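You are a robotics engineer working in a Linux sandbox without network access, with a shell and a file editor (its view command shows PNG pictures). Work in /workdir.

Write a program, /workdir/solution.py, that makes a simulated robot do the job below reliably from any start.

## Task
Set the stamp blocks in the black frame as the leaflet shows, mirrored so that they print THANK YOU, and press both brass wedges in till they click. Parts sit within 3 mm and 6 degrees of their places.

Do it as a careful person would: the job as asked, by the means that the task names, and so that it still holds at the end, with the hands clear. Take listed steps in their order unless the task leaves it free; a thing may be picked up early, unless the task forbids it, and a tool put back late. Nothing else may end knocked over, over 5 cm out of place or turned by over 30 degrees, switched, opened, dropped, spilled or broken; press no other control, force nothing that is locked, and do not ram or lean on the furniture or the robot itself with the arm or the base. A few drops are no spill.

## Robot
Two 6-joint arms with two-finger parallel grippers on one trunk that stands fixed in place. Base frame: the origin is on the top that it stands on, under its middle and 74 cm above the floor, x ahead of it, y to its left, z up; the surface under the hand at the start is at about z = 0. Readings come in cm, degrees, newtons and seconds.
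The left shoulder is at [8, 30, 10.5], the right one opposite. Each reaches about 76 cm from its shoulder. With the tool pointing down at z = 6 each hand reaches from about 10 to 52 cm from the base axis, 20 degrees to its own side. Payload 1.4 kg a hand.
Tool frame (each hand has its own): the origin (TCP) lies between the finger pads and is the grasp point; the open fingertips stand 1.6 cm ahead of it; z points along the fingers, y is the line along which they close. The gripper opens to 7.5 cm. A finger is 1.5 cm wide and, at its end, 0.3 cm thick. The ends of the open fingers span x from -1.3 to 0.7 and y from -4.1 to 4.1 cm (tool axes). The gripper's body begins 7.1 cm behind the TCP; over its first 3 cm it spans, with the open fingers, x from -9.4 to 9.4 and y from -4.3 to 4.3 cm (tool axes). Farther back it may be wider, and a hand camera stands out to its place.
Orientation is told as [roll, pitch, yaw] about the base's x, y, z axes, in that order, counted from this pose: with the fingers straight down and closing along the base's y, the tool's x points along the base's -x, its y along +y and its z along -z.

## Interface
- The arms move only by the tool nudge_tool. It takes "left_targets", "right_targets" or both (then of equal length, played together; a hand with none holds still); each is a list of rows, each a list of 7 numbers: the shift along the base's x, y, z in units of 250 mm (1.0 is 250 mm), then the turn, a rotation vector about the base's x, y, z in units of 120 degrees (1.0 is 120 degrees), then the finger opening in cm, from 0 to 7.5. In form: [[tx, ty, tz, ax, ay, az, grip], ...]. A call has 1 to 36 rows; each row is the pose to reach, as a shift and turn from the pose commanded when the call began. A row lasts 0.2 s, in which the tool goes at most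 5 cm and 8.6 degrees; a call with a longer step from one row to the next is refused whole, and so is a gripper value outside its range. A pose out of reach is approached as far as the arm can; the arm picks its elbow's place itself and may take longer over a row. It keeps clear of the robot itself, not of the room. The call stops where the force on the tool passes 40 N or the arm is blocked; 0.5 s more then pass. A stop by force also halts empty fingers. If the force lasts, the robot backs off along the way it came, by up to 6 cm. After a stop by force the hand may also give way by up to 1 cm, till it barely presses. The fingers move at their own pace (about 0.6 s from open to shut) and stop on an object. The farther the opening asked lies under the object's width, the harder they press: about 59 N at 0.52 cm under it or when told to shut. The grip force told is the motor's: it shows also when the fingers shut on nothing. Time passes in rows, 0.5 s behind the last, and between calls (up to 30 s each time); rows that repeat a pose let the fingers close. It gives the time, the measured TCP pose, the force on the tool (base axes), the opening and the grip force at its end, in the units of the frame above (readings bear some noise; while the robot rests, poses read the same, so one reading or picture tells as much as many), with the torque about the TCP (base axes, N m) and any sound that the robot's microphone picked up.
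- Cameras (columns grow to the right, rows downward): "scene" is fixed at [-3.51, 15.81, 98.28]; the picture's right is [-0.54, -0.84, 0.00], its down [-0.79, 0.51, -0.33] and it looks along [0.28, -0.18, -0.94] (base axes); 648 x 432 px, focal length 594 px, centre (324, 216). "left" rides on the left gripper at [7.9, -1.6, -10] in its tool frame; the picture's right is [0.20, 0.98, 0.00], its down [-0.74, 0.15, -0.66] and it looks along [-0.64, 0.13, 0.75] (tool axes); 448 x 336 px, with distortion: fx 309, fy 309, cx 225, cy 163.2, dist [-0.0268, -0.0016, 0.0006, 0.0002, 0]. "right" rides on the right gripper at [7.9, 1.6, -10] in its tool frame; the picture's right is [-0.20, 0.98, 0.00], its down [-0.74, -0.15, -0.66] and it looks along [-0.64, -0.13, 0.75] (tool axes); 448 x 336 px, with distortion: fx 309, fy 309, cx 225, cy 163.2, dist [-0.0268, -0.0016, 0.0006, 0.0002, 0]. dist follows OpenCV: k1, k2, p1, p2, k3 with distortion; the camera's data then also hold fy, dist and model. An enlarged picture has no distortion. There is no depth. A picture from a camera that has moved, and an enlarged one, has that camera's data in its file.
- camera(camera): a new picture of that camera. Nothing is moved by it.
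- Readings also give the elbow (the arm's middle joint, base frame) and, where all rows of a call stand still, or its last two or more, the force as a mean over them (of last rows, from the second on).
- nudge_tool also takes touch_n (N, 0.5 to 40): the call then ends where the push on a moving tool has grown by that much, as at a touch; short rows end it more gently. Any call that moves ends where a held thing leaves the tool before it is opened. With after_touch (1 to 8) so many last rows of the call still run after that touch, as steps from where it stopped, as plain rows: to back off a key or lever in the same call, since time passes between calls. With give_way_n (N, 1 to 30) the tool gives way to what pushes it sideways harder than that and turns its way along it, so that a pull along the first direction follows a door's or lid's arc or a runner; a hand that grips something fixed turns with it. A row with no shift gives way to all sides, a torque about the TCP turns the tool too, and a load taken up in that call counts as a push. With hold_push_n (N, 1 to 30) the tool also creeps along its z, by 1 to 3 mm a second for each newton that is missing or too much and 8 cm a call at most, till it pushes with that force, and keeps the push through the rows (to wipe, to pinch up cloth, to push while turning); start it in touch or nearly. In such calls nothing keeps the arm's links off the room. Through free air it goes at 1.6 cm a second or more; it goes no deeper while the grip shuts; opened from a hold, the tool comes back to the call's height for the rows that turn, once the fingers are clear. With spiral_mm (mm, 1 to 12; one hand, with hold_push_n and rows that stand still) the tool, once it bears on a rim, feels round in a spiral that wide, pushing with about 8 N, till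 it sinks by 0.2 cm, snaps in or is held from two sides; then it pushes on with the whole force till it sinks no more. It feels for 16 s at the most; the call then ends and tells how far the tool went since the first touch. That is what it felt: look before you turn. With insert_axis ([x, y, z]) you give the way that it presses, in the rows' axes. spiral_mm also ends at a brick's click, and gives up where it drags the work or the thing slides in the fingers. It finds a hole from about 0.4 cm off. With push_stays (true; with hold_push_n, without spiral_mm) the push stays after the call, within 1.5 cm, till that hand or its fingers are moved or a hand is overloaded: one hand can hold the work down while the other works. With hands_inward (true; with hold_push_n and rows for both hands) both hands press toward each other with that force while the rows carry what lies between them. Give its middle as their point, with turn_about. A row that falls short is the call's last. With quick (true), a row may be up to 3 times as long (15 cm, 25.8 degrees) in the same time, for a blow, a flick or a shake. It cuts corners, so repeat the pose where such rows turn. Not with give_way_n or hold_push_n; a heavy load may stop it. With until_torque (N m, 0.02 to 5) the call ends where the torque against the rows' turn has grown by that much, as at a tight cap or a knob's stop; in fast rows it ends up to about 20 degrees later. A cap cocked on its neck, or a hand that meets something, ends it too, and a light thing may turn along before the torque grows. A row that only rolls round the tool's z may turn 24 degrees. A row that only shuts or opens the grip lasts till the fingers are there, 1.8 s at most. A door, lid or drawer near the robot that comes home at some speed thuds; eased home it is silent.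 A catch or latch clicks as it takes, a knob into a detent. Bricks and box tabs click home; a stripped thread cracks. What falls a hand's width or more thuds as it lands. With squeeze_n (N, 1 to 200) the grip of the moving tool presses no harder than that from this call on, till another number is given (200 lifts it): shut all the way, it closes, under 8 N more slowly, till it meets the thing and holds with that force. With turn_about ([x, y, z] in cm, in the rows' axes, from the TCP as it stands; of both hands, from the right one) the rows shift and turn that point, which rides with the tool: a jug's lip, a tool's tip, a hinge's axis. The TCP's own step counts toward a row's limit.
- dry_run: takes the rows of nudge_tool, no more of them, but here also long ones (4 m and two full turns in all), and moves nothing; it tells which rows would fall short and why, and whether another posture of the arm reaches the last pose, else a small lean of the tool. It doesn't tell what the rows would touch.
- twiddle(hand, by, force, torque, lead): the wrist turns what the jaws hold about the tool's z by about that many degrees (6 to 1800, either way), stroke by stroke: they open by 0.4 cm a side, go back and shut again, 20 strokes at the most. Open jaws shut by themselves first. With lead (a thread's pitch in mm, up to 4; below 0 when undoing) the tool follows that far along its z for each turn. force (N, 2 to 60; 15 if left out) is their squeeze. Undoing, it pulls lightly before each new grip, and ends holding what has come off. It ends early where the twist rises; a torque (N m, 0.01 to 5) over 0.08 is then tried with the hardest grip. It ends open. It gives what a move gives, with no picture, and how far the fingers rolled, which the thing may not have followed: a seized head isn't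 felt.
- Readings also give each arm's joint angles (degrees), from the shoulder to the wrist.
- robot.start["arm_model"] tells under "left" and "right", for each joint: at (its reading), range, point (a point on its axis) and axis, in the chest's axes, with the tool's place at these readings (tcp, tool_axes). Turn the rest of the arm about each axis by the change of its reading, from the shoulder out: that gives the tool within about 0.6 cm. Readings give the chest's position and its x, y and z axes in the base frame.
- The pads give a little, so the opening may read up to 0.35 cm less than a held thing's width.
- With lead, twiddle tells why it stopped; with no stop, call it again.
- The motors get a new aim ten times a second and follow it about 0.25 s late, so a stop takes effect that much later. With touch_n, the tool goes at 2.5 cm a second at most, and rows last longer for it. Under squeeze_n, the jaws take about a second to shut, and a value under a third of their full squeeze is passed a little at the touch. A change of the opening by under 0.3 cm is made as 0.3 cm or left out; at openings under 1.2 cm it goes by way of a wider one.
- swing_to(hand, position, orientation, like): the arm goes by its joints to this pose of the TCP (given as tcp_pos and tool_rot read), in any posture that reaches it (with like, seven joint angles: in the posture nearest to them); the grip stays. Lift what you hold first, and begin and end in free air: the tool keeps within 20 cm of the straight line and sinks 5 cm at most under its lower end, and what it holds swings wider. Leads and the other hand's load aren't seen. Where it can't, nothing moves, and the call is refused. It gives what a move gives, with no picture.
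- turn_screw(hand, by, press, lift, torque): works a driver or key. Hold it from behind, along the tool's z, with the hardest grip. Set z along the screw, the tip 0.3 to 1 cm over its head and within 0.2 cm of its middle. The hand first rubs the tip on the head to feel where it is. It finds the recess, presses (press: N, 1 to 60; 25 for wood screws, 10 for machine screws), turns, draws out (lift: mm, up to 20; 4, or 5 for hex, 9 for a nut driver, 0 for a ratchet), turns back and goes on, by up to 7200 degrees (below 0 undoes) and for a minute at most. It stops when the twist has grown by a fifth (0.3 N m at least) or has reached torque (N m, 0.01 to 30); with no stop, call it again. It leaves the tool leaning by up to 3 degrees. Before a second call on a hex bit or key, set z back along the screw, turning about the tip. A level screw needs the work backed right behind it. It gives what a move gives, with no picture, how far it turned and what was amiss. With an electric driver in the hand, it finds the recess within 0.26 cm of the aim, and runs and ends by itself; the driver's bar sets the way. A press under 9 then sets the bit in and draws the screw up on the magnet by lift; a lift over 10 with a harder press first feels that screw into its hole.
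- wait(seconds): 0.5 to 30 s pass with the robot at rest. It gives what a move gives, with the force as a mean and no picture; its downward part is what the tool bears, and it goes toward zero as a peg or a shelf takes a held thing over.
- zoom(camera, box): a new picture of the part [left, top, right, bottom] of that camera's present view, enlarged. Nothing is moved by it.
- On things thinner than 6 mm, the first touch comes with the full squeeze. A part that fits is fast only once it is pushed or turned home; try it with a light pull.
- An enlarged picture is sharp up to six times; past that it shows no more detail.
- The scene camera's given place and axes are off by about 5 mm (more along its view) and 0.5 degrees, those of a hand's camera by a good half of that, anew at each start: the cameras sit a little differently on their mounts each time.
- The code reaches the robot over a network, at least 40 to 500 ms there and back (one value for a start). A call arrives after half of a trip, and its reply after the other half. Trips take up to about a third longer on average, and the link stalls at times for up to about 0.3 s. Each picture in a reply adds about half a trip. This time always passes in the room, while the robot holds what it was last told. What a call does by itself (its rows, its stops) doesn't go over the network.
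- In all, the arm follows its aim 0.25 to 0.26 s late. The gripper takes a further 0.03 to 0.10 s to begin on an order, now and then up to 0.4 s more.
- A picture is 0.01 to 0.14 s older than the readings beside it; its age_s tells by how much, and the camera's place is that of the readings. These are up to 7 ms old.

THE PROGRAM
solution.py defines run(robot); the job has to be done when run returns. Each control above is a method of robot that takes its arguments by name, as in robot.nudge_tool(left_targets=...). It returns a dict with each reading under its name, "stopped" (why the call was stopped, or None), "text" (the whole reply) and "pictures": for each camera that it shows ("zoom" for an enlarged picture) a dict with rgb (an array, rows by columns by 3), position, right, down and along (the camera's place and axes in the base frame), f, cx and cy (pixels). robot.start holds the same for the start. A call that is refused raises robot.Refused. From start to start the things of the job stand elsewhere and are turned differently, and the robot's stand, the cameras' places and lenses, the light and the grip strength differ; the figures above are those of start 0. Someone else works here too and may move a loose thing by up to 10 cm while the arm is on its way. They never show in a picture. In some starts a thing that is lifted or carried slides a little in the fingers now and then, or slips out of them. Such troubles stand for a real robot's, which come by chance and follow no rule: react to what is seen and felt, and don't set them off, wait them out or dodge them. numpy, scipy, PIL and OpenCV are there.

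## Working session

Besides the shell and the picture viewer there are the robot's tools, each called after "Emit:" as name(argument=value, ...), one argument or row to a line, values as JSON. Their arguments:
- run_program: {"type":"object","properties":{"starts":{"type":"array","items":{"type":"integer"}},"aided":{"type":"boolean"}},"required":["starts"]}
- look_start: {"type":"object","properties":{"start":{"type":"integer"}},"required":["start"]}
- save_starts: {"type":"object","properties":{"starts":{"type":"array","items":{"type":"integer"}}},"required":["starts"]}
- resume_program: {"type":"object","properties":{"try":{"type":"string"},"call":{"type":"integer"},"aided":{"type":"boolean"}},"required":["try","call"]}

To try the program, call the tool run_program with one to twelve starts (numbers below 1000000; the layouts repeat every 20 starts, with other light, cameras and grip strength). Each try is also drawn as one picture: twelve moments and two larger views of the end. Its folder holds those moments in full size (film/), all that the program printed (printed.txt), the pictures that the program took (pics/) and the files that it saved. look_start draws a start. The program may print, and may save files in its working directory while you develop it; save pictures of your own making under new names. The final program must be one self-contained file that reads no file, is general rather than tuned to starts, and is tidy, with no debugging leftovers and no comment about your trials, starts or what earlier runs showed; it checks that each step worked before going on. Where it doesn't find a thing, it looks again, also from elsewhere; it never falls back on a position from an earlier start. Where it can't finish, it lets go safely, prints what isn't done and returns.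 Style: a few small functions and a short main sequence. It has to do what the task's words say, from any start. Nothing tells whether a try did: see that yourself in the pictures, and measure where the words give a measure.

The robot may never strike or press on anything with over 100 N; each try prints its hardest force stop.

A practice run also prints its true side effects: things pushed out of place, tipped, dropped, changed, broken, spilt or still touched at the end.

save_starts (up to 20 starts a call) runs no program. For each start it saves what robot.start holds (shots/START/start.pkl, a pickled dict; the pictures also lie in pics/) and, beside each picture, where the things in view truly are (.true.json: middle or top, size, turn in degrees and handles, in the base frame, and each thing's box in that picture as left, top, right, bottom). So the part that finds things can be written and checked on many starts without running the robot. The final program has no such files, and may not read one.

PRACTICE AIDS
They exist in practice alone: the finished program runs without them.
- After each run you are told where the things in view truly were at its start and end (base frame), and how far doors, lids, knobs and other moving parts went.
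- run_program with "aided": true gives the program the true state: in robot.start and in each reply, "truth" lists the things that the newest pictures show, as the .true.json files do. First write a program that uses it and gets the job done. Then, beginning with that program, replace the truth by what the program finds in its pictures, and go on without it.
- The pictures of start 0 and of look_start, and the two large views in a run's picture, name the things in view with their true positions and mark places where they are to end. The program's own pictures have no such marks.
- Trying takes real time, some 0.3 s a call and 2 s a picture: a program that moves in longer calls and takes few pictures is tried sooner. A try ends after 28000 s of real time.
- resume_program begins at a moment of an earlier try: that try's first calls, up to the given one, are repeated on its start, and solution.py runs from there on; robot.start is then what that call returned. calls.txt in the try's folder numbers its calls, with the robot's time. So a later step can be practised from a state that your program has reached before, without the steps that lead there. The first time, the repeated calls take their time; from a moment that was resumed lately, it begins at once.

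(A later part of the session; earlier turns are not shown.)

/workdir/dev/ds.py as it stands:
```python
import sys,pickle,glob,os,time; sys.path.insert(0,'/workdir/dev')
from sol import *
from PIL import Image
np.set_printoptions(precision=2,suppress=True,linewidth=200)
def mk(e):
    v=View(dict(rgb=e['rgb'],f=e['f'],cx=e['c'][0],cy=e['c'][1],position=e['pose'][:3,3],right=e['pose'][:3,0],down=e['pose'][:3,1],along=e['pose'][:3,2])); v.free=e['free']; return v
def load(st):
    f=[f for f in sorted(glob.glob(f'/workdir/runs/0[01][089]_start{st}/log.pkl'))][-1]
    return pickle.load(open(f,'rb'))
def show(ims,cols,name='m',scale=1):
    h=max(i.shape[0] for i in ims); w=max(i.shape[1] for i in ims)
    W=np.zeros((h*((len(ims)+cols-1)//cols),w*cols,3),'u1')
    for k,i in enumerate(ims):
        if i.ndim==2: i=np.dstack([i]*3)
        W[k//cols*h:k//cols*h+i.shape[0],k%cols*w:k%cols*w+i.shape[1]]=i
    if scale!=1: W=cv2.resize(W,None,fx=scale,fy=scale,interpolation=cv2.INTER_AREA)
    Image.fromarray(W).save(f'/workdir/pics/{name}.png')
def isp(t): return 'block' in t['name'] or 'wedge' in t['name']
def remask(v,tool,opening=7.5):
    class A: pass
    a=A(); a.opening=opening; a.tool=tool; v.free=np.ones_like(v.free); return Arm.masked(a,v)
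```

```bash
cd /workdir && cat dev/src/h_plan.py dev/src/f_arm.py
```

```text
# ---------------------------------------------------------------- planning grips and stops

HOVER = 4.0
PLAY = 1.1
STOP_COST = 2.5


class Slot:
    """The place of one part in the frame."""

    def __init__(self, room, row, index):
        self.room, self.row, self.name = room, row, ROWS[row][index]
        x, half = 1.6 * index - CHANNEL[0], (WEDGE if self.name == 'wedge' else BLOCK).half
        self.local = pose([x + half[0] + .012 * index, CHANNEL_Y[row], half[2]])

    @property
    def pose(self):
        return self.room.frame @ self.local

    def takes(self, part):
        return part.sure and part.name == self.name


def weakness(shape, tools):
    """What it costs that the pads cover little of a part, for tool poses in the part's axes."""
    x, z = lattice(np.arange(-3, .7, .1), np.arange(-1.5, TIP, .1)).T
    pad = np.c_[x, 0 * x, z][x > -.55 - .9 * (TIP - z)]
    covered = sum((np.abs(carried(tools, piece)) < shape.half).all(-1).sum(-1)
                  for piece in np.array_split(pad, 30)) * .01
    return np.where(covered > .45, 1 / covered.clip(.45), np.inf)


def grips(shape):
    """Firm grips, as tool poses in a part's axes."""
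    closings = np.array([turn(Z, 0), turn(Z, 180), turn(Z, 90), turn(Z, -90), turn(X, 90), turn(X, -90)])
    leans = np.add.outer([0, 15, 30, 36, 40, 50, 54, 60, 75], [0, 90, 180, 270]).ravel()
    axes = (closings[:, None] @ turn(Y, leans) @ DOWN).reshape(-1, 4, 4)
    middles = np.clip(-np.multiply.outer([0, .6, 1.3], axes[:, :3, 2]), .32 - shape.half, shape.half - .32)
    tools = (pose(middles) @ axes @ pose([-.07, 0, .5 - TIP])).reshape(-1, 4, 4)
    return tools[weakness(shape, tools) < 1.65]


def skews_by(angle):
    """Ways to shift a grip and to turn it askew; the part swings round as the fingers shut."""
    axes = unit(lattice((0, -1, 1), [0], (0, -1, 1)))
    return np.concatenate([pose([shift, 0, 1]) @ turn(axes, angle) @ pose(-Z) for shift in (0, -.5, .5, -.9, .9)])


GRIPS = {shape: grips(shape) for shape in (BLOCK, WEDGE)}
SKEWS = [pose()[None], skews_by(16), skews_by(30)]


def width(shape, grip):
    return 2 * np.abs(grip[..., :3, 1]) @ shape.half


def backed_off(tools, distance=HOVER):
    return pose(distance * unit(Z - tools[..., :3, 2])) @ tools


def strain(arm, part, frames, grip, more_boxes=()):
    """What it costs to hold a part at these poses by these grips; infinite where that can't be done."""
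    tools, (least, steepest) = frames @ grip, (.12, 56) if grip.size > 16 else (-.1, 62)
    lean = np.degrees(np.arccos(np.clip(-tools[..., 2, 2], -1, 1)))
    cost, ok = (lean / 45) ** 2, lean < steepest
    for failure in arm.failures:
        alike = (tools * failure)[..., :3, :3].sum((-1, -2)) > 2.9
        cost += 8 * alike * (norm(tools[..., :3, 3] - failure[:3, 3], axis=-1) < 1.5)
    if ok.any():
        angles = arm.calibration.angles_for(np.array([backed_off(tools[ok], up) for up in (0, HOVER / 2, HOVER)]))
        room_left = joint_room(angles - arm.calibration.state[2]).min(0)
        cost[ok] += 4 * (1 - room_left.clip(0, 18) / 18) ** 2
        ok[ok] = room_left > 3
    if ok.any():
        opening = np.broadcast_to(width(part.shape, grip) + PLAY, ok.shape)[ok]
        angles = angles[:, room_left > 3]
        gaps = arm.gaps(angles[0], opening, arm.room.boxes(arm, part) + list(more_boxes), .5)
        own = np.min([arm.own_gaps(arm.calibration.readings(stage), wide)
                      for stage, wide in zip(angles, (opening, opening, OPEN))], 0)
        cost[ok] += .08 / gaps.clip(.05) + 5 * np.exp(-own / .7) + 20 * (.3 - own).clip(0)
        ok[ok] = (gaps > least) & (own > -.4)
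    return np.where(ok, cost, np.inf)


def seating_strain(arm, part, slot, grip):
    """The same for a part in its slot, flipped as each of its twins; the fingers must not touch its neighbour."""
    neighbours = [(other.pose, other.shape.half + [-.15, .9, 0]) for other in arm.room.parts
                  if other.seated and norm(other.place - slot.pose[:3, 3]) < 2.5]
    costs = 1.5 * strain(arm, part, slot.pose @ part.twins[:, None], grip, neighbours)
    return np.where(np.abs(grip[:, 1, 1]) > .9, costs, np.inf)


def stops(room, part):
    """Poses on free spots of the mat: upright or, for a part that isn't, also lying."""
    places = carried(room.mat, lattice(np.arange(-20, 20.1, 2), np.arange(-9, 9.1, 2), [1.2]))
    gaps = np.min([box_gap(places, *box) for box in room.solids(part)], 0)
    merits, chosen = gaps.clip(0, 4.5) - norm(places - (room.frame[:3, 3] + part.place) / 2, axis=1) / 20, []
    for _ in range(7):
        chosen.append(places[merits.argmax()])
        merits[norm(places - chosen[-1], axis=1) < 7] -= 3
    rests = [pose()] + ([turn(X, 90), turn(X, -90), turn(Y, 90), turn(Y, -90)] if part.pose[2, 2] < .8 else [])
    turns = turn(Z, np.arange(0, 360, 30))[:, None] @ np.array(rests)
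    frames = (pose(chosen)[:, None, None] @ turns).reshape(-1, 4, 4)
    frames[:, 2, 3] = MAT[2] + np.abs(frames[:, 2, :3]) @ part.shape.half
    return frames


def onward(arms, part, slot, frames):
    """What it costs to get a part into its slot by way of a stop: from each of these, and held by each arm and grip."""
    tools = GRIPS[part.shape]
    table = np.array([strain(arm, part, frames[:, None], tools) for arm in arms])
    direct, held = np.array([seating_strain(arm, part, slot, tools).min(0) for arm in arms]), np.inf
    for _ in range(4):
        resting = STOP_COST + (table + (weakness(part.shape, tools) + np.minimum(direct, held))[:, None]).min((0, 2))
        held = (table + resting[:, None]).min(1)
    return resting, held


def choose_grip(arms, part, slot, inertia):
    """The arm and the tool pose with which to take a part for the cheapest way to its slot; askew where it is tight.

    Inertia is the cost of leaving the spot over which a hand hovers.
    """
    square = GRIPS[part.shape]
    tools, here = np.zeros((0, *square.shape)), np.zeros((0, len(arms), len(square)))
    for skews in SKEWS:
        more = square @ skews[:, None]
        flaws = weakness(part.shape, more) + 6 * np.arccos(skews[:, 1, 1:2])
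        costs = [flaws + strain(arm, part, part.pose, more)
                 + inertia * (apart(arm.tool, backed_off(part.pose @ more)) / 3).clip(0, 1) for arm in arms]
        tools, here = np.r_[tools, more], np.r_[here, np.stack(costs, 1)]
        if here.min() < 3.4 + inertia:
            break
    rest = np.array([seating_strain(arm, part, slot, square).min(0) + (0 if slot.takes(part) else np.inf)
                     for arm in arms])
    if (here + rest).min() > here.min() + STOP_COST + 1:
        rest = np.minimum(rest, onward(arms, part, slot, stops(arms[0].room, part))[1])
    if np.isinf((here + rest).min()):
        arms[0].room.forget(part, 5)
        raise Trouble('there is no room for the fingers')
    skew, side, best = np.unravel_index((here + rest).argmin(), here.shape)
    return arms[side], part.pose @ tools[skew, best]


def choose_place(arms, arm, slot):
    """The stop at which to set down the part in the hand, or None if it can go straight to its slot."""
    part, grip = arm.load, inv(arm.hold)[None]
    direct = seating_strain(arm, part, slot, grip)[:, 0] + (0 if slot.takes(part) else np.inf)
    if direct.min() > STOP_COST + 1:
        frames = stops(arm.room, part)
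        total = strain(arm, part, frames, grip) + onward(arms, part, slot, frames)[0].clip(0, 99)
        if total.min() < direct.min():
            return frames[total.argmin()]
    if np.isinf(direct.min()):
        raise Trouble('the part cannot be set down')
    return None


# ---------------------------------------------------------------- moving and looking

OPEN = 7.5
INWARD_SWING = 81
FRICTION = np.array([.18, .28, .26, .35, .35, .26])
STIFFNESS = np.array([140, 140, 140, 17.5, 17.5, 17.5])  # N cm a degree
CHANCE = np.random.default_rng(0)


class Arm:
    """One arm. Tool poses given to it and told by it are true ones; joint angles are as its motors read them."""

    def __init__(self, robot, name, room):
        self.robot, self.name, self.room = robot, name, room
        self.side = 1 if name == 'left' else -1
        self.foot = pose([*robot.start['arm_model'][name]['point'][0][:2], 0])
        self.command, self.lens = self.reading(robot.start), View(robot.start['pictures'][name])
        self.mount = inv(self.command) @ self.lens.pose
        self.calibration, self.doubts = Calibration(self.foot, self.mount), 0
        self.grip, self.opening, self.load, self.hold = OPEN, OPEN, None, None
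        self.goal, self.retreat, self.failures, self.push = None, None, [], 0 * Z
        self.note(self.command)

    def reading(self, reply):
        axes = Rotation.from_euler('xyz', reply[self.name + '_tool_rot'], degrees=True).as_matrix()
        return pose(reply[self.name + '_tcp_pos'], axes) @ DOWN

    def note(self, reading):
        self.joints = backward(inv(self.foot) @ reading)
        self.calibration.moved(self.joints)
        if self.load:
            self.load.pose = self.tool @ self.hold

    @property
    def tool(self):
        return self.calibration.tool(self.joints)

    def nudge(self, commands):
        """Runs through these commanded poses."""
        steps = between(self.command, np.array(commands)) / np.repeat([25, 120], 3)
        try:
            reply = self.robot.nudge_tool(**{self.name + '_targets': np.c_[steps, [self.grip] * len(steps)].tolist()})
        except self.robot.Refused:
            raise Trouble('a move was refused') from None
        halted = reply['stopped'] or 'out of reach' in reply['text']
        self.command, self.push = (self.reading(reply), 0 * Z) if halted else (commands[-1], self.push)
        self.room.clicks += reply['text'].count('snap') - reply['text'].count('pop')
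        self.opening = reply[self.name + '_opening']
        self.note(self.reading(reply))
        if self.load and self.opening < .7:
            self.room.forget(self.load)
            self.load = None
            raise Trouble('the part has slipped out of the fingers')
        if halted:
            raise Trouble('the hand was stopped')

        self.grip = opening
        self.nudge([self.command])

    def led(self, rows):
        """The commands for these joint angles: each joint is led by as much as friction holds it back."""
        lead = backward(inv(self.foot) @ self.command) - self.joints
        heading, aims = np.clip(np.nan_to_num(lead) / FRICTION, -1, 1), []
        extra = np.clip(np.nan_to_num(lead) - heading * FRICTION, -FRICTION, FRICTION)
        for before, joints in zip([self.joints, *rows], rows):
            heading = np.clip(heading + (joints - before) / .08, -1, 1)
            aims.append(joints + heading * FRICTION
                        + extra * (extra * heading > 0) * np.exp(-np.abs(joints - self.joints)))
        return self.foot @ forward(np.array(aims))[0]

    def follow(self, paths, pace):
        """Runs along paths of closely spaced joint angles, easing in and out; pace is the share of the top speed."""
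        rows = []
        for path in paths:
            tools = forward(path)[0]
            steps = between(tools[:-1], tools[1:])
            way = np.r_[0, np.maximum(norm(steps[:, :3], axis=1) / 4, norm(steps[:, 3:], axis=1) / 6.5).cumsum()] / pace
            marks = way[-1] * np.sin(np.linspace(0, np.pi / 2, int(way[-1] * np.pi / 2) + 2)[1:-1]) ** 2
            rows += list(path[np.r_[np.searchsorted(way, marks), -1, -1]])
        commands = self.led(rows)
        for piece in np.array_split(commands, len(commands) // 36 + 1):
            self.nudge(piece)

    def joints_for(self, tools):
        joints = self.calibration.readings(self.calibration.angles_for(tools))
        if joint_room(joints).min() < -1:
            raise Trouble('a pose is out of reach')
        return joints

    def glide(self, tools, pushes, pace=.3):
        """Goes in straight lines through these poses, pushing at each with a force in newtons."""
        shares, point, paths = np.linspace(0, 1, 60)[:, None], self.hold[:3, 3] if self.load else TIP * Z, []
        for start, end, before, push in zip([self.tool, *tools], tools, [self.push, *pushes], pushes):
            joints = self.joints_for(stepped(start, shares * between(start, end)))
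            paths.append(joints + torques(joints, point, before + shares * (push - before)) / STIFFNESS)
        self.push = pushes[-1]
        self.follow(paths, pace)

    def let_up(self):
        """Ends a push without leaving the spot."""
        if self.push.any():
            self.glide([self.tool], [0 * Z], .5)

    def reach(self, tool, within):
        """Goes straight to a pose close by and corrects till it is within so many centimetres."""
        for _ in range(4):
            if apart(self.tool, tool) > within:
                self.glide([tool], [0 * Z])
        if apart(self.tool, tool) > within + .35:
            raise Trouble('something holds the hand up')

    def gaps(self, angles, opening, boxes, most):
        """How far hand and forearm keep off the boxes at these true joint angles."""
        tools, links = forward(angles)
        foot = stepped(self.foot, self.calibration.state[0])
        wrists = links[..., 3, :, :] @ turn(Y, 180 - FOREARM_BEND - angles[..., 3])
        return np.minimum(hand_gaps(foot @ tools, self.side, opening, boxes, most),
                          clearance(foot @ wrists, FOREARM_BALLS, boxes, most))

    def own_gaps(self, joints, opening):
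        """How much nearer the robot would let the hand come to its own upper arm, the arms' feet or the trunk."""
        tools, links = forward(joints)
        feet = [(pose([0, y, 3.75]), FOOT_CORE) for y in (0, -2 * self.foot[1, 3])]
        return np.min([hand_gaps(inv(links[..., 1, :, :]) @ tools, self.side, opening, [UPPER_ARM_CORE], 6.9) - 3.9,
                       hand_gaps(tools, self.side, opening, feet, 5.75) - 2.75,
                       (INWARD_SWING + self.side * joints[..., 0]) / 3], 0)

    def free_air(self, joints):
        """How far the arm and its load keep off everything, and above low things, at these joint angles."""
        boxes = self.room.boxes(self, self.load) + [(pose(), (99, 99, 2))]
        opening = self.opening if self.load else OPEN
        gaps = np.minimum(self.gaps(joints + self.calibration.state[2], opening, boxes, 3),
                          self.own_gaps(joints, opening) + 1)
        if self.load:
            loads = self.calibration.tool(joints) @ self.hold
            gaps = np.minimum(gaps, clearance(loads, np.array([[0, 0, 0, 1.7]]), boxes, 3))
        return gaps

    def find_way(self, joints):
        """An arc through free air to these joint angles."""
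        def paths(bends, count):
            shares = np.linspace(0, 1, count)[:, None, None]
            return self.joints + shares * (joints - self.joints) + np.sin(np.pi * shares) ** .6 * bends

        span = min(1, np.abs(joints - self.joints).max() / 25)
        need = self.free_air(np.array([self.joints, joints])) - .3
        need = np.minimum(need + span * np.c_[0:8:25j, 8:0:25j], 2.2).min(1)[:, None]
        bends = np.outer([0, 4, 8, 13], [0, -span, 0, 0, 0, 0])
        for spread in (3, 6, 12, 24, 0):
            tried = paths(bends, 25)
            spare = np.minimum(self.free_air(tried) - need, joint_room(tried) + 1).min(0).clip(None, 0)
            best = bends[spare.argmax()]
            if spare.max() == 0:
                break
            bends = best + spread * CHANCE.normal(size=(100, 6)) * np.linspace(0, 1, 100)[:, None]
        if spare.max() < -1.2:
            raise Trouble('there is no free way')
        return paths(best, 1000)[:, 0]

    def withdraw(self):
        """Comes back up from where the hand went down."""
        retreat, self.retreat = self.retreat, None
        self.let_up()
        if retreat is not None:
            self.reach(retreat, 1)

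    def travel(self, joints):
        """Goes to these joint angles once the other arm is parked, with open fingers unless they hold something."""
        if self.room.busy not in (None, self):
            self.room.busy.park()
        self.room.busy = self
        self.withdraw()
        self.grip = 0 if self.load else OPEN
        self.follow([self.find_way(joints)], 1)
        miss = between(*self.foot @ forward(np.array([joints, self.joints]))[0])
        self.command = stepped(self.command, miss * np.clip(norm(miss[:3]) / .6, .2, 1))

    def hover(self, goal, over):
        """Goes to a pose over a goal; the goal is remembered in case it fails."""
        self.goal = goal
        self.travel(self.joints_for(over))

    def park(self):
        self.travel(self.joints_for(pose([25, 39 * self.side, 10.5]) @ DOWN))
        self.room.busy = None

    def masked(self, view):
        """Marks the fingers in a picture from this hand."""
        finger = np.r_[FINGER, [(-.6, 2.2, -5.6, 1.4)]] + [0, self.opening / 2, 0, 0]
        rail = np.array([(-.8, y, z, 1.5) for y in (-6, 6) for z in (-7.5, -9)])
        for balls in (finger, finger * [1, -1, 1, 1], rail):
            rims = (balls[:, None, :3] + (balls[:, None, 3:] + .25) * unit(lattice(*[(-1, 0, 1)] * 3))).reshape(-1, 3)
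            corners = view.pixels(carried(self.tool, rims)).clip(-9999, 9999).astype(np.int32)
            cv2.fillConvexPoly(view.free, cv2.convexHull(corners), 0)
        return view

    def picture(self, points=None):
        """A picture without distortion: of the whole view, or enlarged round these points."""
        size = self.lens.size
        box = np.r_[0, 0, size]
        if points is not None:
            self.lens.pose = self.calibration.camera(self.joints)
            pixels = self.lens.pixels(points)
            extent = size * np.clip((np.ptp(pixels, axis=0) / size).max(), 1 / 6, 1)
            corner = np.clip((pixels.min(0) + pixels.max(0) - extent) / 2, 0, size - extent)
            box = np.r_[corner, corner + extent]
        view = View(self.robot.zoom(camera=self.name, box=[int(side) for side in box])['pictures']['zoom'])
        self.note(view.pose @ inv(self.mount))
        view.pose = self.calibration.camera(self.joints)
        return self.masked(view)

    def close_up(self, place):
        across = self.calibration.camera(self.joints)[:3, :2].T
        return self.picture(place + 2.6 * np.r_[across, -across])

    def look(self):
        """A picture of the whole view, which also corrects the calibration."""
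        view = self.picture()
        seen = locate_camera(view, self.room.mat, self.calibration.doubt())
        if seen is not None:
            self.doubts = 0 if self.calibration.learn(*seen) else self.doubts + 1
            if self.doubts > 1:
                self.calibration = Calibration(self.foot, self.mount)
                self.calibration.moved(self.joints)
                self.calibration.learn(*seen)
        view.pose = self.calibration.camera(self.joints)
        return view

    def viewpoints(self):
        """Some joint readings at which the camera looks down from free air, and its poses there."""
        joints = CHANCE.uniform([-105, -25, 45, 145, -40, -112], [35, 65, 160, 215, 40, 112], (16000, 6))
        joints[:, 0] *= self.side
        joints[:, 3] -= joints[:, 1] + joints[:, 2]
        joints = joints[joint_room(joints) > 4]
        cameras = self.calibration.camera(joints)
        tips = carried(cameras @ inv(self.mount), TIP * Z[None])[:, 0]
        good = (cameras[:, 2, 2] < -.6) & (cameras[:, 2, 3] < 29) & (tips[:, 2] > 7)
        good[good] = self.free_air(joints[good]) >= 2.2
        return joints[good], cameras[good]

    def sights(self, cameras, points):
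        """How well cameras at these poses would show each point, from 0 to 1."""
        self.lens.pose, self.lens.free[:] = self.calibration.camera(self.joints), 0
        self.lens.free[25:-25, 25:-25] = 1
        local = carried(inv(cameras), points)
        distance = norm(local, axis=-1)
        steep = (((cameras[:, None, 2, 3] - points[:, 2]) / distance - .4) * 5).clip(0, 1)
        return self.masked(self.lens).shows(carried(self.lens.pose, local)) * (distance < 36) * steep
```

```bash
cd /workdir && cat dev/src/g_scan.py dev/src/i_work.py dev/src/j_main.py
```

```text
# ---------------------------------------------------------------- finding the parts

CELLS = lattice(np.arange(4, 54, 2.), np.arange(-40, 41, 2.), [.5])


def measure(arm, place, known=None):
    """Looks closely at a place and gives the part there, brought up to date, or None."""
    room, view = arm.room, arm.close_up(place)
    hiders = room.solids(but=known)
    score, share, shape, found = find_part(view, room, place, hiders, known)
    there = [part for part in room.parts if norm(part.place - found[:3, 3]) < 1.2 or part is known]
    least = 1.2 if not known and room.height(found[None, :3, 3])[0] > MAT[2] else .55
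    if score < least or share < (.3 if known else .65):
        return None
    if any(part.seated for part in there) or not room.on_table(found[:3, 3]):
        return None
    part = min([part for part in there if part.shape is shape] or [Part(shape, found)],
               key=lambda part: norm(part.place - found[:3, 3]))
    part.seen_at(view, found, hiders)
    stale = there + [other for other in room.parts
                     if shape is BLOCK and part.name and other.name == part.name and not other.seated]
    room.parts = [other for other in room.parts if other not in stale] + [part]
    return part


def scan(arm):
    """Looks round from where the hand is, notes new parts and looks again at doubtful ones.

    Gives the picture, or None if the camera's pose is too unsure for that.
    """
    view = arm.look()
    if np.trace(arm.calibration.doubt()[:3, :3]) > .5 ** 2:
        return None
    for part in [part for part in arm.room.parts if not (part.sure or part.seated or part is arm.load)]:
        worth = arm.sights(view.pose[None], part.place[None]) * part.novelty(view.eye[None])
        if part in arm.room.parts and worth > .25:
            measure(arm, part.place, part)
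    for place in spots(view, arm.room):
        measure(arm, place)
    return view


def survey(arms, done, near=None):
    """Looks over the table with both hands, first near a place if one is given, until done() or all is seen."""
    room = arms[0].room
    wanted = np.ones(len(CELLS)) if near is None else .3 + 4 * (norm(CELLS - near, axis=1) < 13)
    on_mat = room.height(CELLS) > 0
    for arm in sorted(arms, key=lambda arm: arm is not room.busy):
        own = (CELLS[:, 1] * arm.side > -1) | (arm is not room.busy)
        for _ in range(11):
            joints, cameras = arm.viewpoints()
            sights = arm.sights(cameras, CELLS)
            gains, grid = sights @ (wanted * own), sights @ on_mat
            settled_in = np.trace(arm.calibration.covariance[12:18, 12:18]) < 1.5
            best = (gains * (np.clip(grid / 20, .6, 1) if settled_in else np.clip(grid / 60, .1, 1))
                    / (1 + np.abs(joints - arm.joints).max(1) / 200)).argmax()
            if done() or gains[best] < 8:
                break
            arm.travel(joints[best])
            view = scan(arm)
            if view is not None:
                room.views.append(view)
                bare = sample(np.float32(~view.colours()[2]), view.pixels(CELLS))
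                wanted *= 1 - arm.sights(view.pose[None], CELLS)[0] * (.6 + .4 * bare)


def look_at(arms, place, worth):
    """Brings a hand's camera to where it shows a place well; worth rates the camera's places."""
    options = []
    for arm in arms:
        joints, cameras = arm.viewpoints()
        eyes = cameras[:, :3, 3]
        merits = (arm.sights(cameras, place + lattice(*[(-1.5, 1.5)] * 2, [0])).min(1) * worth(eyes)
                  / (15 + norm(eyes - place, axis=1))
                  / (1 + np.abs(joints - arm.joints).max(1) / 300) * (1 if arm is arm.room.busy else .7))
        options.append((merits.max(), arm, joints[merits.argmax()]))
    _, arm, joints = max(options, key=lambda option: option[0])
    arm.travel(joints)
    return arm


def examine(arms, part):
    """Looks at a doubtful part from up to three new sides; forgets it if it isn't there."""
    room, misses = arms[0].room, 0
    for _ in range(3):
        if part.sure or part not in room.parts or len(part.seen_from) > 8:
            return
        arm = look_at(arms, part.place, part.novelty)
        arm.look()
        if measure(arm, part.place, part) is None:
            misses += 1
            eye = arm.calibration.camera(arm.joints)[None, :3, 3]
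            part.seen_from = np.r_[part.seen_from, unit(carried(inv(part.pose), eye))]
            if misses > 1:
                room.forget(part)


def measure_frame(arms, arm):
    """Corrects the frame's pose by a picture from this hand; seeks it anew if it isn't there."""
    room, view = arm.room, arm.look()
    spread = np.diag([.5, .5, .02, .1, .1, 3]) ** 2
    fits = [fit(view, FRAME, room.frame @ pose(shift), spread, .4, room.solids(but=FRAME))
            for shift in lattice(*[(-.6, 0, .6)] * 2, [0])]
    found, support, share = max(fits, key=lambda entry: entry[1] - 2 * apart(room.frame, entry[0]))
    if share < .15:
        raise Trouble('the frame cannot be seen from here')
    top = carried(found, lattice(*[np.linspace(-.92, .92, 13)] * 2, [1]) * FRAME.half)
    if support < -2 * share or sample(view.on_mat, view.pixels(top[view.shows(top)])).mean() > .03:
        room.views = []
        survey(arms, lambda: False, room.frame[:3, 3])
        room.find_frame()
        raise Trouble('the frame is not where it was')
    room.move_frame(stepped(room.frame, between(room.frame, found) * [1, 1, 0, 0, 0, 1]))


# ---------------------------------------------------------------- handling

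def locate(arms, name):
    """The loose part of this name that was seen last, or else one that has to be stood up before it can be read."""
    room = arms[0].room

    def loose(wanted):
        return [part for part in room.parts[::-1] if part.name == wanted and not part.seated]

    for part in [part for part in room.parts if not part.seated]:
        if room.at_frame(part.place) or part.name is None and not loose(name):
            examine(arms, part)
    if not loose(name) and (len(room.parts) < 12 or not loose(None)):
        survey(arms, lambda: loose(name), room.lost_at)
    for part in loose(name) + loose(None):
        examine(arms, part)
        if part in loose(name) + loose(None):
            return part
    raise Trouble('it was not found')


def plan_grip(arms, part, slot):
    """Hovers over a part till a close look bears out the plan; gives the arm and the tool pose for the grip."""
    looked = None
    for inertia in (.6, .6, 2, 6, 20):
        arm, tool = choose_grip(arms, part, slot, inertia)
        if looked is arm and apart(arm.tool, backed_off(tool)) < 1.4:
            return arm, tool
        arm.hover(tool, backed_off(tool))
        scan(arm)
        looked = arm
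        if measure(arm, part.place, part) is not part:
            arm.room.forget(part)
            raise Trouble('the part is not where it was')
        if part.name not in (slot.name, None):
            raise Trouble('this is another block')
    raise Trouble('the part cannot be made out')


def squared(hold):
    """How a part sits once the fingers have shut on it: in the middle, with two faces flat on the pads."""
    normal = hold[:3, np.abs(hold[1, :3]).argmax()]
    return stepped(hold, np.r_[0, -hold[1, 3], 0, np.degrees(np.cross(normal * np.sign(normal[1]), Y))])


def take(arms, part, slot):
    """Grips a part, checks that by the finger opening and lifts it. Gives the arm."""
    arm, tool = plan_grip(arms, part, slot)
    size = width(part.shape, inv(part.pose) @ tool)
    arm.goal, arm.retreat = tool, backed_off(tool)
    arm.set_grip(size + PLAY)
    arm.reach(backed_off(tool, 2), .25)
    arm.reach(tool, .12)
    arm.hold = squared(inv(arm.tool) @ part.pose)
    arm.set_grip(0)
    if not width(part.shape, inv(arm.hold)) - .45 < arm.opening < size + .2:
        arm.room.forget(part)
        arm.set_grip(size + PLAY)
        raise Trouble('the fingers did not close on the part')
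    arm.load, arm.room.lost_at = part, None
    arm.withdraw()
    return arm


def see_load(arm):
    """Measures how the part sits between the fingers, where it may have slid. Tells whether that came out clearly."""
    part, view, tool = arm.load, arm.close_up(arm.load.place), arm.tool
    view.free[:] = 1
    axes = np.kron(np.eye(2), tool[:3, :3])
    spread = axes @ np.diag([.2, .15, .2, 1, 2, 1]) ** 2 @ axes.T
    near_finger, fits = pose([-2, np.sign(arm.mount[1, 3]) * (arm.opening / 2 + .95), -2.5]), []
    for aside, slide, pitch in lattice((-.15, 0, .15), (-.6, -.3, 0, .3), (-9, 0, 9)):
        hiders = [(tool @ pose(aside * Y) @ near_finger, (2.7, 1.1, 4.1))]
        start = tool @ stepped(arm.hold, np.array([.74 * slide, aside, .66 * slide, 0, pitch, 0]))
        found, support, _ = fit(view, part.shape, start, spread, .2, hiders)
        score = support + .3 * part.shows_sign(view, found, hiders) - .4 * abs(slide) - .04 * abs(pitch)
        fits.append((score, support, found))
    _, support, found = max(fits, key=lambda entry: entry[0])
    if support > .25:
        arm.hold = inv(tool) @ found
    return support > .25


def release(arm):
    arm.let_up()
    arm.load, arm.retreat = None, backed_off(arm.tool)
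    arm.set_grip(arm.opening + .2 + PLAY)
    arm.withdraw()


def put_down(arm, stop):
    """Sets the part in the hand down at a stop and looks at it there."""
    part = arm.load
    arm.hover(stop @ inv(arm.hold), backed_off(stop @ inv(arm.hold)))
    scan(arm)
    see_load(arm)
    tool, gap = stop @ inv(arm.hold), min(box_gap(stop[:3, 3], *box) for box in arm.room.solids(part))
    if gap < 1.8 or np.isinf(strain(arm, part, stop, inv(arm.hold)[None])):
        raise Trouble('the part cannot be set down there')
    arm.retreat = backed_off(tool)
    arm.reach(pose(.7 * Z) @ tool, .3)
    arm.glide([pose(-.1 * Z) @ tool], [-Z], .15)
    release(arm)
    part.seen_from = part.seen_from[:0]
    measure(arm, part.place, part)


WAYS_IN = {  # along, across, up, roll; the push along, across, up
    BLOCK: np.array([(.45, .25, .8, 8, 0, 0, -1.5), (.45, -.25, .8, 8, 0, -2, -1.5),
                     (.45, -.2, .1, 8, 0, -.5, -3), (.45, 0, 0, 0, 0, 0, -1)]),
    WEDGE: np.array([(0, .25, 1.4, 8, -1, 0, 0), (0, .25, .8, 8, -1, 0, -1.5), (0, -.25, .8, 8, -1, -2, -1.5),
                     (0, -.2, .25, 8, -.5, -.5, -4), (0, 0, .15, 0, 0, 0, -3)])}


def sink(arm, slot, tool, way):
    """Lands one edge of the part in the channel, slides that edge to the wall and lets the part sink along it."""
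    arm.reach(tool(.45, *way[0, 1:2], 3, way[0, 3]), .4)
    arm.reach(tool(.45, *way[0, 1:2], 1.6, way[0, 3]), .2)
    arm.glide([tool(*row) for row in way[:, :4]], way[:, 4:] @ slot.pose[:3, :3].T, .2)
    return arm.load.place[2] - slot.pose[2, 3] < .45


def insert(arms, arm, slot):
    """Sets the part in the hand into its channel and slides it up to its neighbour."""
    part = arm.load
    twin = part.twins[seating_strain(arm, part, slot, inv(arm.hold)[None]).argmin()]

    def tool(along, across, up, roll=0):
        return slot.pose @ pose([along, across, up]) @ turn(X, roll) @ twin @ inv(arm.hold)

    arm.hover(tool(0, 0, 0), tool(.45, 0, 3.8))
    measure_frame(arms, arm)
    if not see_load(arm) or np.isinf(seating_strain(arm, part, slot, inv(arm.hold)[None]).min()):
        raise Trouble('the part has slid in the fingers')
    arm.retreat = tool(.45, 0, 3.8)
    if not sink(arm, slot, tool, WAYS_IN[part.shape]):
        raise Trouble('the part did not go into the channel')
    if part.shape is BLOCK:
        arm.glide([tool(-.1, 0, .05)], [-1.5 * slot.pose[:3, 0]], .2)
    release(arm)
    part.pose = slot.pose @ twin


def sits(arm, part, slot):
    """Looks whether a part stands in its slot and shows the right sign the right way round."""
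    view, hiders, sights = arm.close_up(part.place), arm.room.solids(but=part), []
    for shift in (-.2, 0, .3, .6, .9):
        start = pose(shift * slot.pose[:3, 0]) @ part.pose
        found, support, _ = fit(view, part.shape, start, np.diag([.12, .12, .05, 1.5, 1.5, 1.5]) ** 2, .2, hiders)
        score = support + .45 * part.shows_sign(view, found, hiders) - .2 * abs(shift)
        sights.append((score, norm(found[:3, 3] - part.place)))
    score, off = max(sights)
    return score > .15 and off < .42


def check_seat(arms, arm, part, slot):
    """Counts a part as seated if it looks so from where the hand is, or else from above."""
    if not sits(arm, part, slot):
        arm = look_at(arms, part.place, lambda eyes: unit(eyes - part.place)[:, 2].clip(0, .85) ** 2)
        arm.look()
        if not sits(arm, part, slot):
            measure(arm, part.place, part)
            raise Trouble('the part does not sit in its slot')
    part.seated = True


def press(arms, slot):
    """Pushes a wedge down and a little against the blocks with the shut fingertips, ever harder, till it clicks."""
    room, clicks = arms[0].room, arms[0].room.clicks
    wedge = min(room.parts, key=lambda part: norm(part.place - slot.pose[:3, 3]))
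    off_the_blocks = pose(lattice([.4, .2, .55, .2], [0], WEDGE.half[2:]))
    tips = off_the_blocks @ turn(Z, np.arange(0, 360, 90)) @ DOWN @ pose([-.07, 0, -TIP])
    costs = np.array([strain(arm, wedge, pose(Z) @ slot.pose, tips) + .3 * (arm is not room.busy) + [0, .5, 0, .5]
                      for arm in arms])
    side, best = np.unravel_index(costs.argmin(), costs.shape)
    arm = arms[side]

    def tool(up):
        return pose(up * Z) @ slot.pose @ tips[best]

    arm.hover(tool(1), tool(3))
    measure_frame(arms, arm)
    arm.retreat = tool(3)
    arm.set_grip(0)
    arm.reach(tool(.7), .15)
    arm.glide([tool(.1)], [-2 * Z], .2)
    for force in (15, 21, 27, 32, 36):
        if room.clicks <= clicks:
            arm.glide([tool(between(tool(0), arm.tool)[2] - .1)], [-force * (Z + .1 * slot.pose[:3, 0])])
    arm.withdraw()
    arm.failures += [arm.goal] * (room.clicks <= clicks)


def lock(arms, slot):
    """Presses a row's wedge home, and the one before again if a click is still owing."""
    for row in range(slot.row, -1, -1):
        if slot.room.clicks <= slot.row:
            press(arms, Slot(slot.room, row, ROWS[row].index('wedge')))
    if slot.room.clicks <= slot.row:
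        raise Trouble('it did not click')


def advance(arms, slot):
    """Takes the part for a slot one step on: into the slot or to a stop. Tells whether it is in."""
    arm = next((arm for arm in arms if arm.load), None) or take(arms, locate(arms, slot.name), slot)
    part, stop = arm.load, choose_place(arms, arm, slot)
    if stop is not None:
        put_down(arm, stop)
        return False
    insert(arms, arm, slot)
    check_seat(arms, arm, part, slot)
    return True


def keep_trying(arms, step, slot):
    """Repeats a step till it is done; a goal at which it fails is shunned from then on."""
    for _ in range(16):
        for arm in arms:
            arm.goal = None
        try:
            if step(arms, slot) is not False:
                return
        except FAULTS as trouble:
            print(f'{slot.name}: {trouble}')
            for arm in arms:
                arm.failures += [] if arm.goal is None else [arm.goal]
    raise Trouble(f'the {slot.name} could not be set')


def get_bearings(arms):
    room = arms[0].room
    for arm in arms:
        arm.park()
    room.views.append(View(arms[0].robot.camera(camera='scene')['pictures']['scene']))
    survey(arms, lambda: False)
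    room.find_frame()
    room.find_leaflet()
    room.parts = [part for part in room.parts if room.on_table(part.place)]


def clear_away(arms):
    """Sets down whatever is still held and takes the hands away."""
    for arm in sorted(arms, key=lambda arm: arm is not arm.room.busy):
        for _ in range(6):
            try:
                if arm.load:
                    frames = stops(arm.room, arm.load)
                    put_down(arm, frames[strain(arm, arm.load, frames, inv(arm.hold)[None]).argmin()])
                if arm is arm.room.busy:
                    arm.park()
            except FAULTS:
                arm.failures += [] if arm.goal is None else [arm.goal]


def run(robot):
    room = Room(find_mat(View(robot.start['pictures']['scene'])))
    arms = [Arm(robot, name, room) for name in ('left', 'right')]
    slots = [Slot(room, row, index) for row, index in np.ndindex(2, 6)]
    try:
        get_bearings(arms)
        while slots:
            keep_trying(arms, advance, slots[0])
            if slots[0].name == 'wedge':
                keep_trying(arms, lock, slots[0])
            slots.pop(0)
    except FAULTS as trouble:
        print(f'Not done: {", ".join(slot.name for slot in slots)} ({trouble})')
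    clear_away(arms)
```

```bash
cd /workdir && cat dev/t_plan.py; cat dev/build.py; cat dev/x_dbg.py; cat dev/dbg.py; grep -c leant runs/024*/dbg.txt; grep leant runs/024*/dbg.txt | cut -c1-400 | head -20
```

```text
from ds import *
from multiprocessing import Pool
import sol
cv2.setNumThreads(1)
class R: pass
def true_part(t,W):
    """pose guess from truth (lying parts: from fits)"""
def world(st):
    D=load(st); S=pickle.load(open(f'/workdir/shots/{st}/start.pkl','rb')); r=R(); r.start=S
    room=Room(D['mat']); room.views=[remask(mk(e),e['tool']) for e in D['log']]; room.find_frame(); room.find_leaflet()
    last={}
    for x in pickle.load(open('mar.pkl','rb')):
        if x['st']==st and not x['rej']: last[x['i']]=x
    for x in last.values():
        p=Part(WEDGE if x['name']=='wedge' else BLOCK,D['W']@x['pose']); p.evidence=x['ev']; p.evidence[0,NAMES.index(x['name']) if p.shape is BLOCK else 0]+=2; room.parts.append(p)
    return room,[Arm(r,n,room) for n in ('left','right')]
def one(st):
    room,arms=world(st); out=[]; U=[]; loose=list(room.parts)
    for ri,row in enumerate(ROWS):
        for k,name in enumerate(row):
            c=[p for p in loose if p.name==name] or [p for p in loose if p.shape is (WEDGE if k==5 else BLOCK) and p.name=='K']
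            slot=Slot(room,ri,k)
            if not c:
                p=Part(BLOCK,slot.pose); p.seated=True; room.parts.append(p); continue
            p=c[0]; loose.remove(p); slot.name=p.name; s=f'{name}'; t0=time.time()
            for n in range(5):
                try:
                    arm,tool=choose_grip(arms,p,slot,.6); arm.load=p; arm.hold=squared(inv(tool)@p.pose)
                    goal=choose_place(arms,arm,slot); fin=goal is None; goal=slot.pose if fin else goal; T=goal@inv(arm.hold); arm.load=None
                except Trouble as e: s+=' !!'+str(e)+str(p.place); break
                ln=lambda T: np.degrees(np.arccos(-T[2,2].clip(-1,1)))*np.sign(-T[2,0])
                s+=f' {arm.name[0]}{ln(tool):.0f}>{ln(T):.0f}'; g=inv(p.pose)@tool; U.append((p.shape is WEDGE,np.abs(g[:3,1]).argmax(),fin,*np.round(carried(g,np.array([[.07,0,1.1]]))[0],1)+0)); p.pose=goal
                if fin: break
            p.pose=slot.pose; p.seated=True; out.append((s,n,time.time()-t0))
    return out,U
if __name__=='__main__':
    print({k.half[0]:len(v) for k,v in GRIPS.items()})
    O=Pool(2).map(one,range(20))
    O=[o[0] for o in O]
    for st,o in enumerate(O): print(st,' | '.join(x[0] for x in o if x[1]>0 or '!' in x[0] or '45' in x[0]))
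    A=np.array([x[1:] for o in O for x in o]); print(np.bincount(A[:,0].astype(int)),A[:,1].mean(),A[:,1].max())
import glob,sys
s=''.join(open(f).read() for f in sorted(glob.glob('/workdir/dev/src/*.py'))).rstrip()+'\n'
open('/workdir/dev/sol.py','w').write(s)
if len(sys.argv)>1: open('/workdir/solution.py','w').write(s+(open(sys.argv[1]).read() if sys.argv[1]!='final' else ''))


exec(open('/workdir/dev/dbg.py').read())
# development logging only: wraps the solution's functions (exec'd into its namespace)
import time as _t, pickle as _p, functools as _f, traceback as _tb
np.set_printoptions(precision=2, suppress=True, linewidth=220)
_S = dict(t=0, depth=0, truth=None, W=None, n=0, room=None, zooms=[], calls=0)
def _log(*a):
    with open('dbg.txt', 'a') as f: print('%4d %5.0f' % (_S['calls'], _S['t']), ' ' * _S['depth'], *a, file=f)
class _Robot:
    def __init__(s, r): s.r = r; s.start = r.start; s.Refused = r.Refused
    def __getattr__(s, n):
        def call(**k):
            x = getattr(s.r, n)(**k); _S['t'] = x.get('time_s', _S['t']); _S['calls'] += 1
            if x.get('truth') is not None and x.get('pictures'): _S['truth'] = x['truth']
            if x.get('stopped'): _log('STOPPED', x['stopped'])
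            if n == 'nudge_tool':
                _S['reply'] = x
                for line in x['text'].splitlines():
                    if line and not line.startswith(('left_', 'right_', 'chest', 'time_s', 'left joints', 'right joints', 'truth', 'stopped', 'stops so far')): _log('TEXT', line[:300])
            return x
        return call
def _true(frame, name=('block', 'wedge')):
    if not _S['truth'] or _S['W'] is None: return ''
    T = [t for t in _S['truth'] if any(n in t['name'] for n in name)]
    if not T: return 'no truth'
    P = carried(_S['W'], np.array([t['centre'] for t in T], float)); i = norm(P - frame[:3, 3], axis=1).argmin(); t = T[i]
    F = inv(_S['W']) @ frame; c = F[:3, 3] + (.1 * F[:3, 2] if 'wedge' not in t['name'] else 0)
    return 'err %s yaw %.0f/%s tilt %.0f/%s' % (c - t['centre'], np.degrees(np.arctan2(F[1, 0], F[0, 0])), t['yaw'], np.degrees(np.arccos(F[2, 2].clip(-1, 1))), t['tilt'])
def _save(view, items, tag):
    im = view.rgb.copy()
    for shape, T in items:
        p, h, w = shape.edges(T, view.eye)
        for a, b in zip(view.pixels((p - h * .5)[w > 0]), view.pixels((p + h * .5)[w > 0])):
            cv2.line(im, tuple(int(x) for x in (a * 16).clip(-1e5, 1e5)), tuple(int(x) for x in (b * 16).clip(-1e5, 1e5)), (255, 0, 0), 1, cv2.LINE_AA, 4)
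    im[cv2.morphologyEx(view.free, cv2.MORPH_GRADIENT, np.ones((2, 2))) > 0] = (0, 160, 0)
    cv2.putText(im, '%d %s' % (_S['calls'], tag), (4, 16), 0, .5, (255, 255, 255), 1)
    cv2.imwrite('d%04d_%s.jpg' % (_S['calls'], tag.split()[0]), im[..., ::-1])
def _keep(kind, view, **k):
    with open('views.pkl', 'ab') as f:
        _p.dump(dict(kind=kind, call=_S['calls'], f=view.focal, c=view.centre, pose=view.pose, free=np.packbits(view.free), truth=_S['truth'], W=_S['W'],
                     png=cv2.imencode('.png', view.rgb)[1], **k), f)
def _wrap(owner, name, before=None, after=None):
    g = globals(); fn = getattr(owner, name) if owner else g.get(name)
    if fn is None: return
    @_f.wraps(fn)
    def w(*a, **k):
        if before: before(*a, **k); _S['depth'] += 1
        try: r = fn(*a, **k)
        except Trouble as e:
            if not getattr(e, 'told', 0): e.told = 1; _log('TROUBLE in', name, e)
            raise
        finally:
            if before: _S['depth'] -= 1
        if after: after(r, *a, **k)
        return r
    setattr(owner, name, w) if owner else g.__setitem__(name, w)
def _ln(T): return 'lean %.0f' % (np.degrees(np.arccos(-T[2, 2].clip(-1, 1))) * np.sign(-T[2, 0]))
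def _pt(p): return None if p is None else '%s%s %s up%s ev%s' % (p.name, '' if p.sure else '?', p.place, p.pose[2, :3].round(1), p.evidence.max(1))
def _a_pic(r, *a, **k): _S['view'] = r
_wrap(Arm, 'picture', None, _a_pic)
def _a_find(r, view, room, place, hiders, known=None):
    _S['found'] = r; _save(view, [(r[2], r[3])], 'm %.2f %.2f' % r[:2]); _keep('find', view, place=place, hiders=hiders, mat=room.mat, frame=room.frame, known=known and (known.shape is WEDGE, known.pose))
_wrap(None, 'find_part', None, _a_find)
_wrap(None, 'measure', None, lambda r, arm, place, known=None: _log('measure', 'known' if known else 'new', 'm %.2f sh %.2f' % _S['found'][:2], _pt(r) or place, _true(_S['found'][3])))
def _a_look(r, arm):
    d = np.trace(arm.calibration.doubt()[:3, :3]) ** .5
    if d > .5 or arm.doubts: _log('look', arm.name, 'doubt %.2f' % d, 'doubts', arm.doubts)
_wrap(Arm, 'look', None, _a_look)
for _n in ('survey', 'examine', 'put_down', 'clear_away', 'inspect'):
    _wrap(None, _n, lambda *a, _n=_n, **k: _log(_n, *[_pt(x) for x in a if isinstance(x, Part)]))
_wrap(None, 'keep_trying', lambda arms, step, slot: _log('====', step.__name__, slot.name, 'cpu %.0f' % _t.process_time()))
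_wrap(None, 'advance', lambda *a: _S.pop('slot', 0))
_wrap(None, 'take', lambda arms, part, slot: _log('take', _pt(part)), lambda r, *a: _log('taken', r.name, 'opening', r.opening))
_wrap(None, 'choose_grip', None, lambda r, arms, part, slot, *a: _log('grip', r[0].name, _ln(r[1]), 'pad', carried(inv(part.pose) @ r[1], np.array([[.07, 0, 1.1]]))[0], 'axis', np.abs((inv(part.pose) @ r[1])[:3, 1]).argmax(), r[0].calibration.angles_for(r[1]).round()))
_wrap(None, 'choose_place', None, lambda r, arms, arm, slot: _log('place', 'slot' if r is None else (r[:3, 3], r[2, :3].round(), _ln(r @ inv(arm.hold)))))
def _b_seat(arms, arm, slot): _S['slot'] = slot; _log('insert', arm.name, _ln(slot.pose @ inv(arm.hold)))
_wrap(None, 'insert', _b_seat, lambda r, *a: _S.pop('slot', 0))
def _b_press(arms, slot): _S['slot'] = slot; _log('press')
_wrap(None, 'press', _b_press, lambda r, *a: _S.pop('slot', 0))
def _a_check(r, arm, part, slot):
    _log('check', r, slot.name, 'TRUE', _true(slot.pose)); _save(_S['view'], [(part.shape, part.pose)], 'check')
    _keep('check', _S['view'], expect=part.pose, hiders=arm.room.solids(part), wedge=part.shape is WEDGE, name=slot.name)
_wrap(None, 'sits', None, _a_check); _sits0 = sits
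def _b_load(arm): _S['hold'] = arm.hold
def _a_load(r, arm):
    _log('see_load', r, 'change', between(_S['hold'], arm.hold), _true(arm.tool @ arm.hold)); _save(_S['view'], [(arm.load.shape, arm.tool @ arm.hold)], 'load')
    _keep('load', _S['view'], tool=arm.tool, hold=_S['hold'], wedge=arm.load.shape is WEDGE, name=arm.load.name, opening=arm.opening)
_wrap(None, 'see_load', _b_load, _a_load)
def _b_frame(arms, arm): _S['frame'] = arm.room.frame
def _a_frame(r, arms, arm):
    view = _S['view']
    _log('frame', 'sup %.2f sh %.2f' % fit(view, FRAME, arm.room.frame, np.diag([.5, .5, .02, .1, .1, 3]) ** 2, .4, arm.room.solids(FRAME))[1:], between(_S['frame'], arm.room.frame)[[0, 1, 5]], _true(arm.room.frame, ('frame',))); _save(view, [(FRAME, arm.room.frame)], 'frame')
    _keep('frame', view, frame=_S['frame'], hiders=arm.room.solids(FRAME))
_wrap(None, 'measure_frame', _b_frame, _a_frame)
def _a_nudge(r, arm, commands, **k):
    if 'slot' in _S and (arm.retreat is not None or k):
        s = _S['slot'].pose; L = inv(s) @ (arm.load.pose if arm.load else arm.tool @ pose([.07, 0, TIP]))
        L = L @ FLIPS[1] if L[0, 0] < 0 else L
        _log('at' if arm.load else 'tip', between(pose(), L) if arm.load else L[:3, 3], 'F', (np.array(_S['reply'][arm.name + '_contact_force']) @ s[:3, :3]).round(1), len(commands), k or '')
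_wrap(Arm, 'nudge', None, _a_nudge)
def _b_reach(arm, tool, within): _S['c0'] = _S['calls']
def _a_reach(r, arm, tool, within):
    if within <= .12 and 'slot' not in _S: _log('reach', _S['calls'] - _S['c0'], between(arm.tool, tool))
_wrap(Arm, 'reach', _b_reach, _a_reach)
_run = run
def run(robot):
    r = _Robot(robot); tr = robot.start.get('truth')
    if tr:
        mc = [t for t in tr if t['name'] == 'craft mat'][0]['centre']
        _S['W'] = find_mat(View(robot.start['pictures']['scene'])) @ inv(pose([mc[0], mc[1], .6]) @ turn(Z, -90))
    try: _run(r)
    except Exception: _log(_tb.format_exc()); raise
    _log('end cpu %.0f' % _t.process_time())
runs/024_start20/dbg.txt:0
runs/024_start21/dbg.txt:0
runs/024_start24/dbg.txt:0
runs/024_start25/dbg.txt:0
runs/024_start27/dbg.txt:0
runs/024_start28/dbg.txt:0
runs/024_start29/dbg.txt:0
runs/024_start32/dbg.txt:0
runs/024_start42/dbg.txt:0
runs/024_start62/dbg.txt:0
runs/024_start66/dbg.txt:2
runs/024_start86/dbg.txt:4
runs/024_start66/dbg.txt: 270   522      TEXT the right forearm leant on something, up to 11 N
runs/024_start66/dbg.txt: 274   527      TEXT the right forearm leant on something, up to 11 N
runs/024_start86/dbg.txt: 263   482      TEXT the right forearm leant on something, up to 10 N
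runs/024_start86/dbg.txt: 264   483      TEXT the right forearm leant on something, up to 6 N
runs/024_start86/dbg.txt: 265   484      TEXT the right forearm leant on something, up to 4 N
runs/024_start86/dbg.txt: 266   486      TEXT the right forearm leant on something, up to 8 N
```

```bash
cd /workdir && grep -n -B14 -A14 leant runs/024_start86/dbg.txt | cut -c1-220 | head -80; grep -c leant runs/*/dbg.txt | grep -v ':0'
```

```text
161- 238   418     grip left lean -15 pad [0.33 0.34 0.  ] axis 2 [-54.  -4. 137.  63.  -4.  11.]
162- 241   425     measure known m 2.99 sh 1.00 wedge [12.47 19.02  1.25] up[ 1. -0. -0.] ev[6.   5.13 4.13 4.28] err [0.01 0.01 0.05] yaw 21/50.0 tilt 90/90
163- 241   425     grip left lean -15 pad [0.33 0.34 0.  ] axis 2 [-54.  -4. 137.  63.  -4.  11.]
164- 244   434     reach 1 [ 0.04 -0.05  0.01 -0.24 -0.02 -0.2 ]
165- 246   437    taken left opening 2.2
166- 246   437    place (array([32.78, -5.92,  1.25]), array([1., 0., 0.]), 'lean -15')
167- 246   437    put_down
168- 249   447     see_load True change [-0.04 -0.09  0.08 -0.06  0.35  0.05] err [ 0.02 -0.08 -0.15] yaw -90/-44.0 tilt 91/91
169- 256   457     measure known m 2.68 sh 1.00 wedge [32.8  -6.15  1.25] up[ 1. -0. -0.] ev[7.48 6.66 5.48 5.49] err [ 0.02 -0.03 -0.05] yaw -63/94.0 tilt 90/90
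170- 256   457    examine wedge [32.8  -6.15  1.25] up[ 1. -0. -0.] ev[7.48 6.66 5.48 5.49]
171- 256   457    take wedge [32.8  -6.15  1.25] up[ 1. -0. -0.] ev[7.48 6.66 5.48 5.49]
172- 256   457     grip right lean -36 pad [ 0.33 -0.    0.76] axis 1 [ 20.  32. 101.  55.  35. -77.]
173- 261   475     measure known m 2.27 sh 1.00 wedge [32.84 -6.08  1.25] up[1. 0. 0.] ev[8.16 7.31 5.86 6.09] err [ 0.06  0.04 -0.05] yaw 118/94.0 tilt 90/90
174- 261   475     grip right lean -36 pad [0.33 0.   0.76] axis 1 [ 20.  32. 101.  55.  35. -77.]
175: 263   482      TEXT the right forearm leant on something, up to 10 N
176: 264   483      TEXT the right forearm leant on something, up to 6 N
177: 265   484      TEXT the right forearm leant on something, up to 4 N
178: 266   486      TEXT the right forearm leant on something, up to 8 N
179- 269   489     reach 4 [ 0.03  0.04 -0.33 -0.25  0.53 -0.22]
180- 271   491    taken right opening 1.82
181- 271   491    place slot
182- 271   491    insert right lean 54
183- 274   501     frame sup 1.31 sh 0.60 [-0.01  0.04  0.11] err [-0.02  0.07  0.  ] yaw -90/-90.0 tilt 0/0
184- 275   501     see_load True change [-0.06 -0.08  0.1   0.01  0.75  0.04] err [-0.02 -0.    0.04] yaw -90/-90.0 tilt 1/0
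185- 276   504      at [ 0.56  0.18  2.87  7.92 -0.31 -0.13] F [-0.2  0.7  1. ] 8 
186- 277   505      at [ 0.59  0.15  1.46  7.94 -0.29 -0.13] F [ 0.3 -0.  -0.3] 3 
187- 278   506      at [ 0.54  0.08  1.3   7.48 -0.11  0.19] F [ 0.3 -1.3 -1.1] 2 
188- 279   507      at [ 0.47  0.46  1.74  8.31 -0.04 -0.43] F [ 1.9 -2.6 -1.9] 2 
189- 280   508      at [ 0.52  0.11  1.39  7.72 -0.16  0.22] F [0.3 0.9 0. ] 2 
190- 281   514     at [ 0.07  0.07  0.07 -0.11 -0.15 -0.45] F [-0.7 -0.8  2.5] 26 
191- 282   515     at [ 0.02  0.01  0.15 -0.16  0.24 -0.34] F [-0.5  0.3 -0.7] 3 
192- 283   516     tip [ 0.42 -0.03  0.67] F [ 0.3 -0.  -1.5] 1 
runs/017_start5/dbg.txt:5
runs/017_start6/dbg.txt:1
runs/019_start6/dbg.txt:3
runs/022_start26/dbg.txt:3
runs/022_start46/dbg.txt:2
runs/024_start66/dbg.txt:2
runs/024_start86/dbg.txt:4
```

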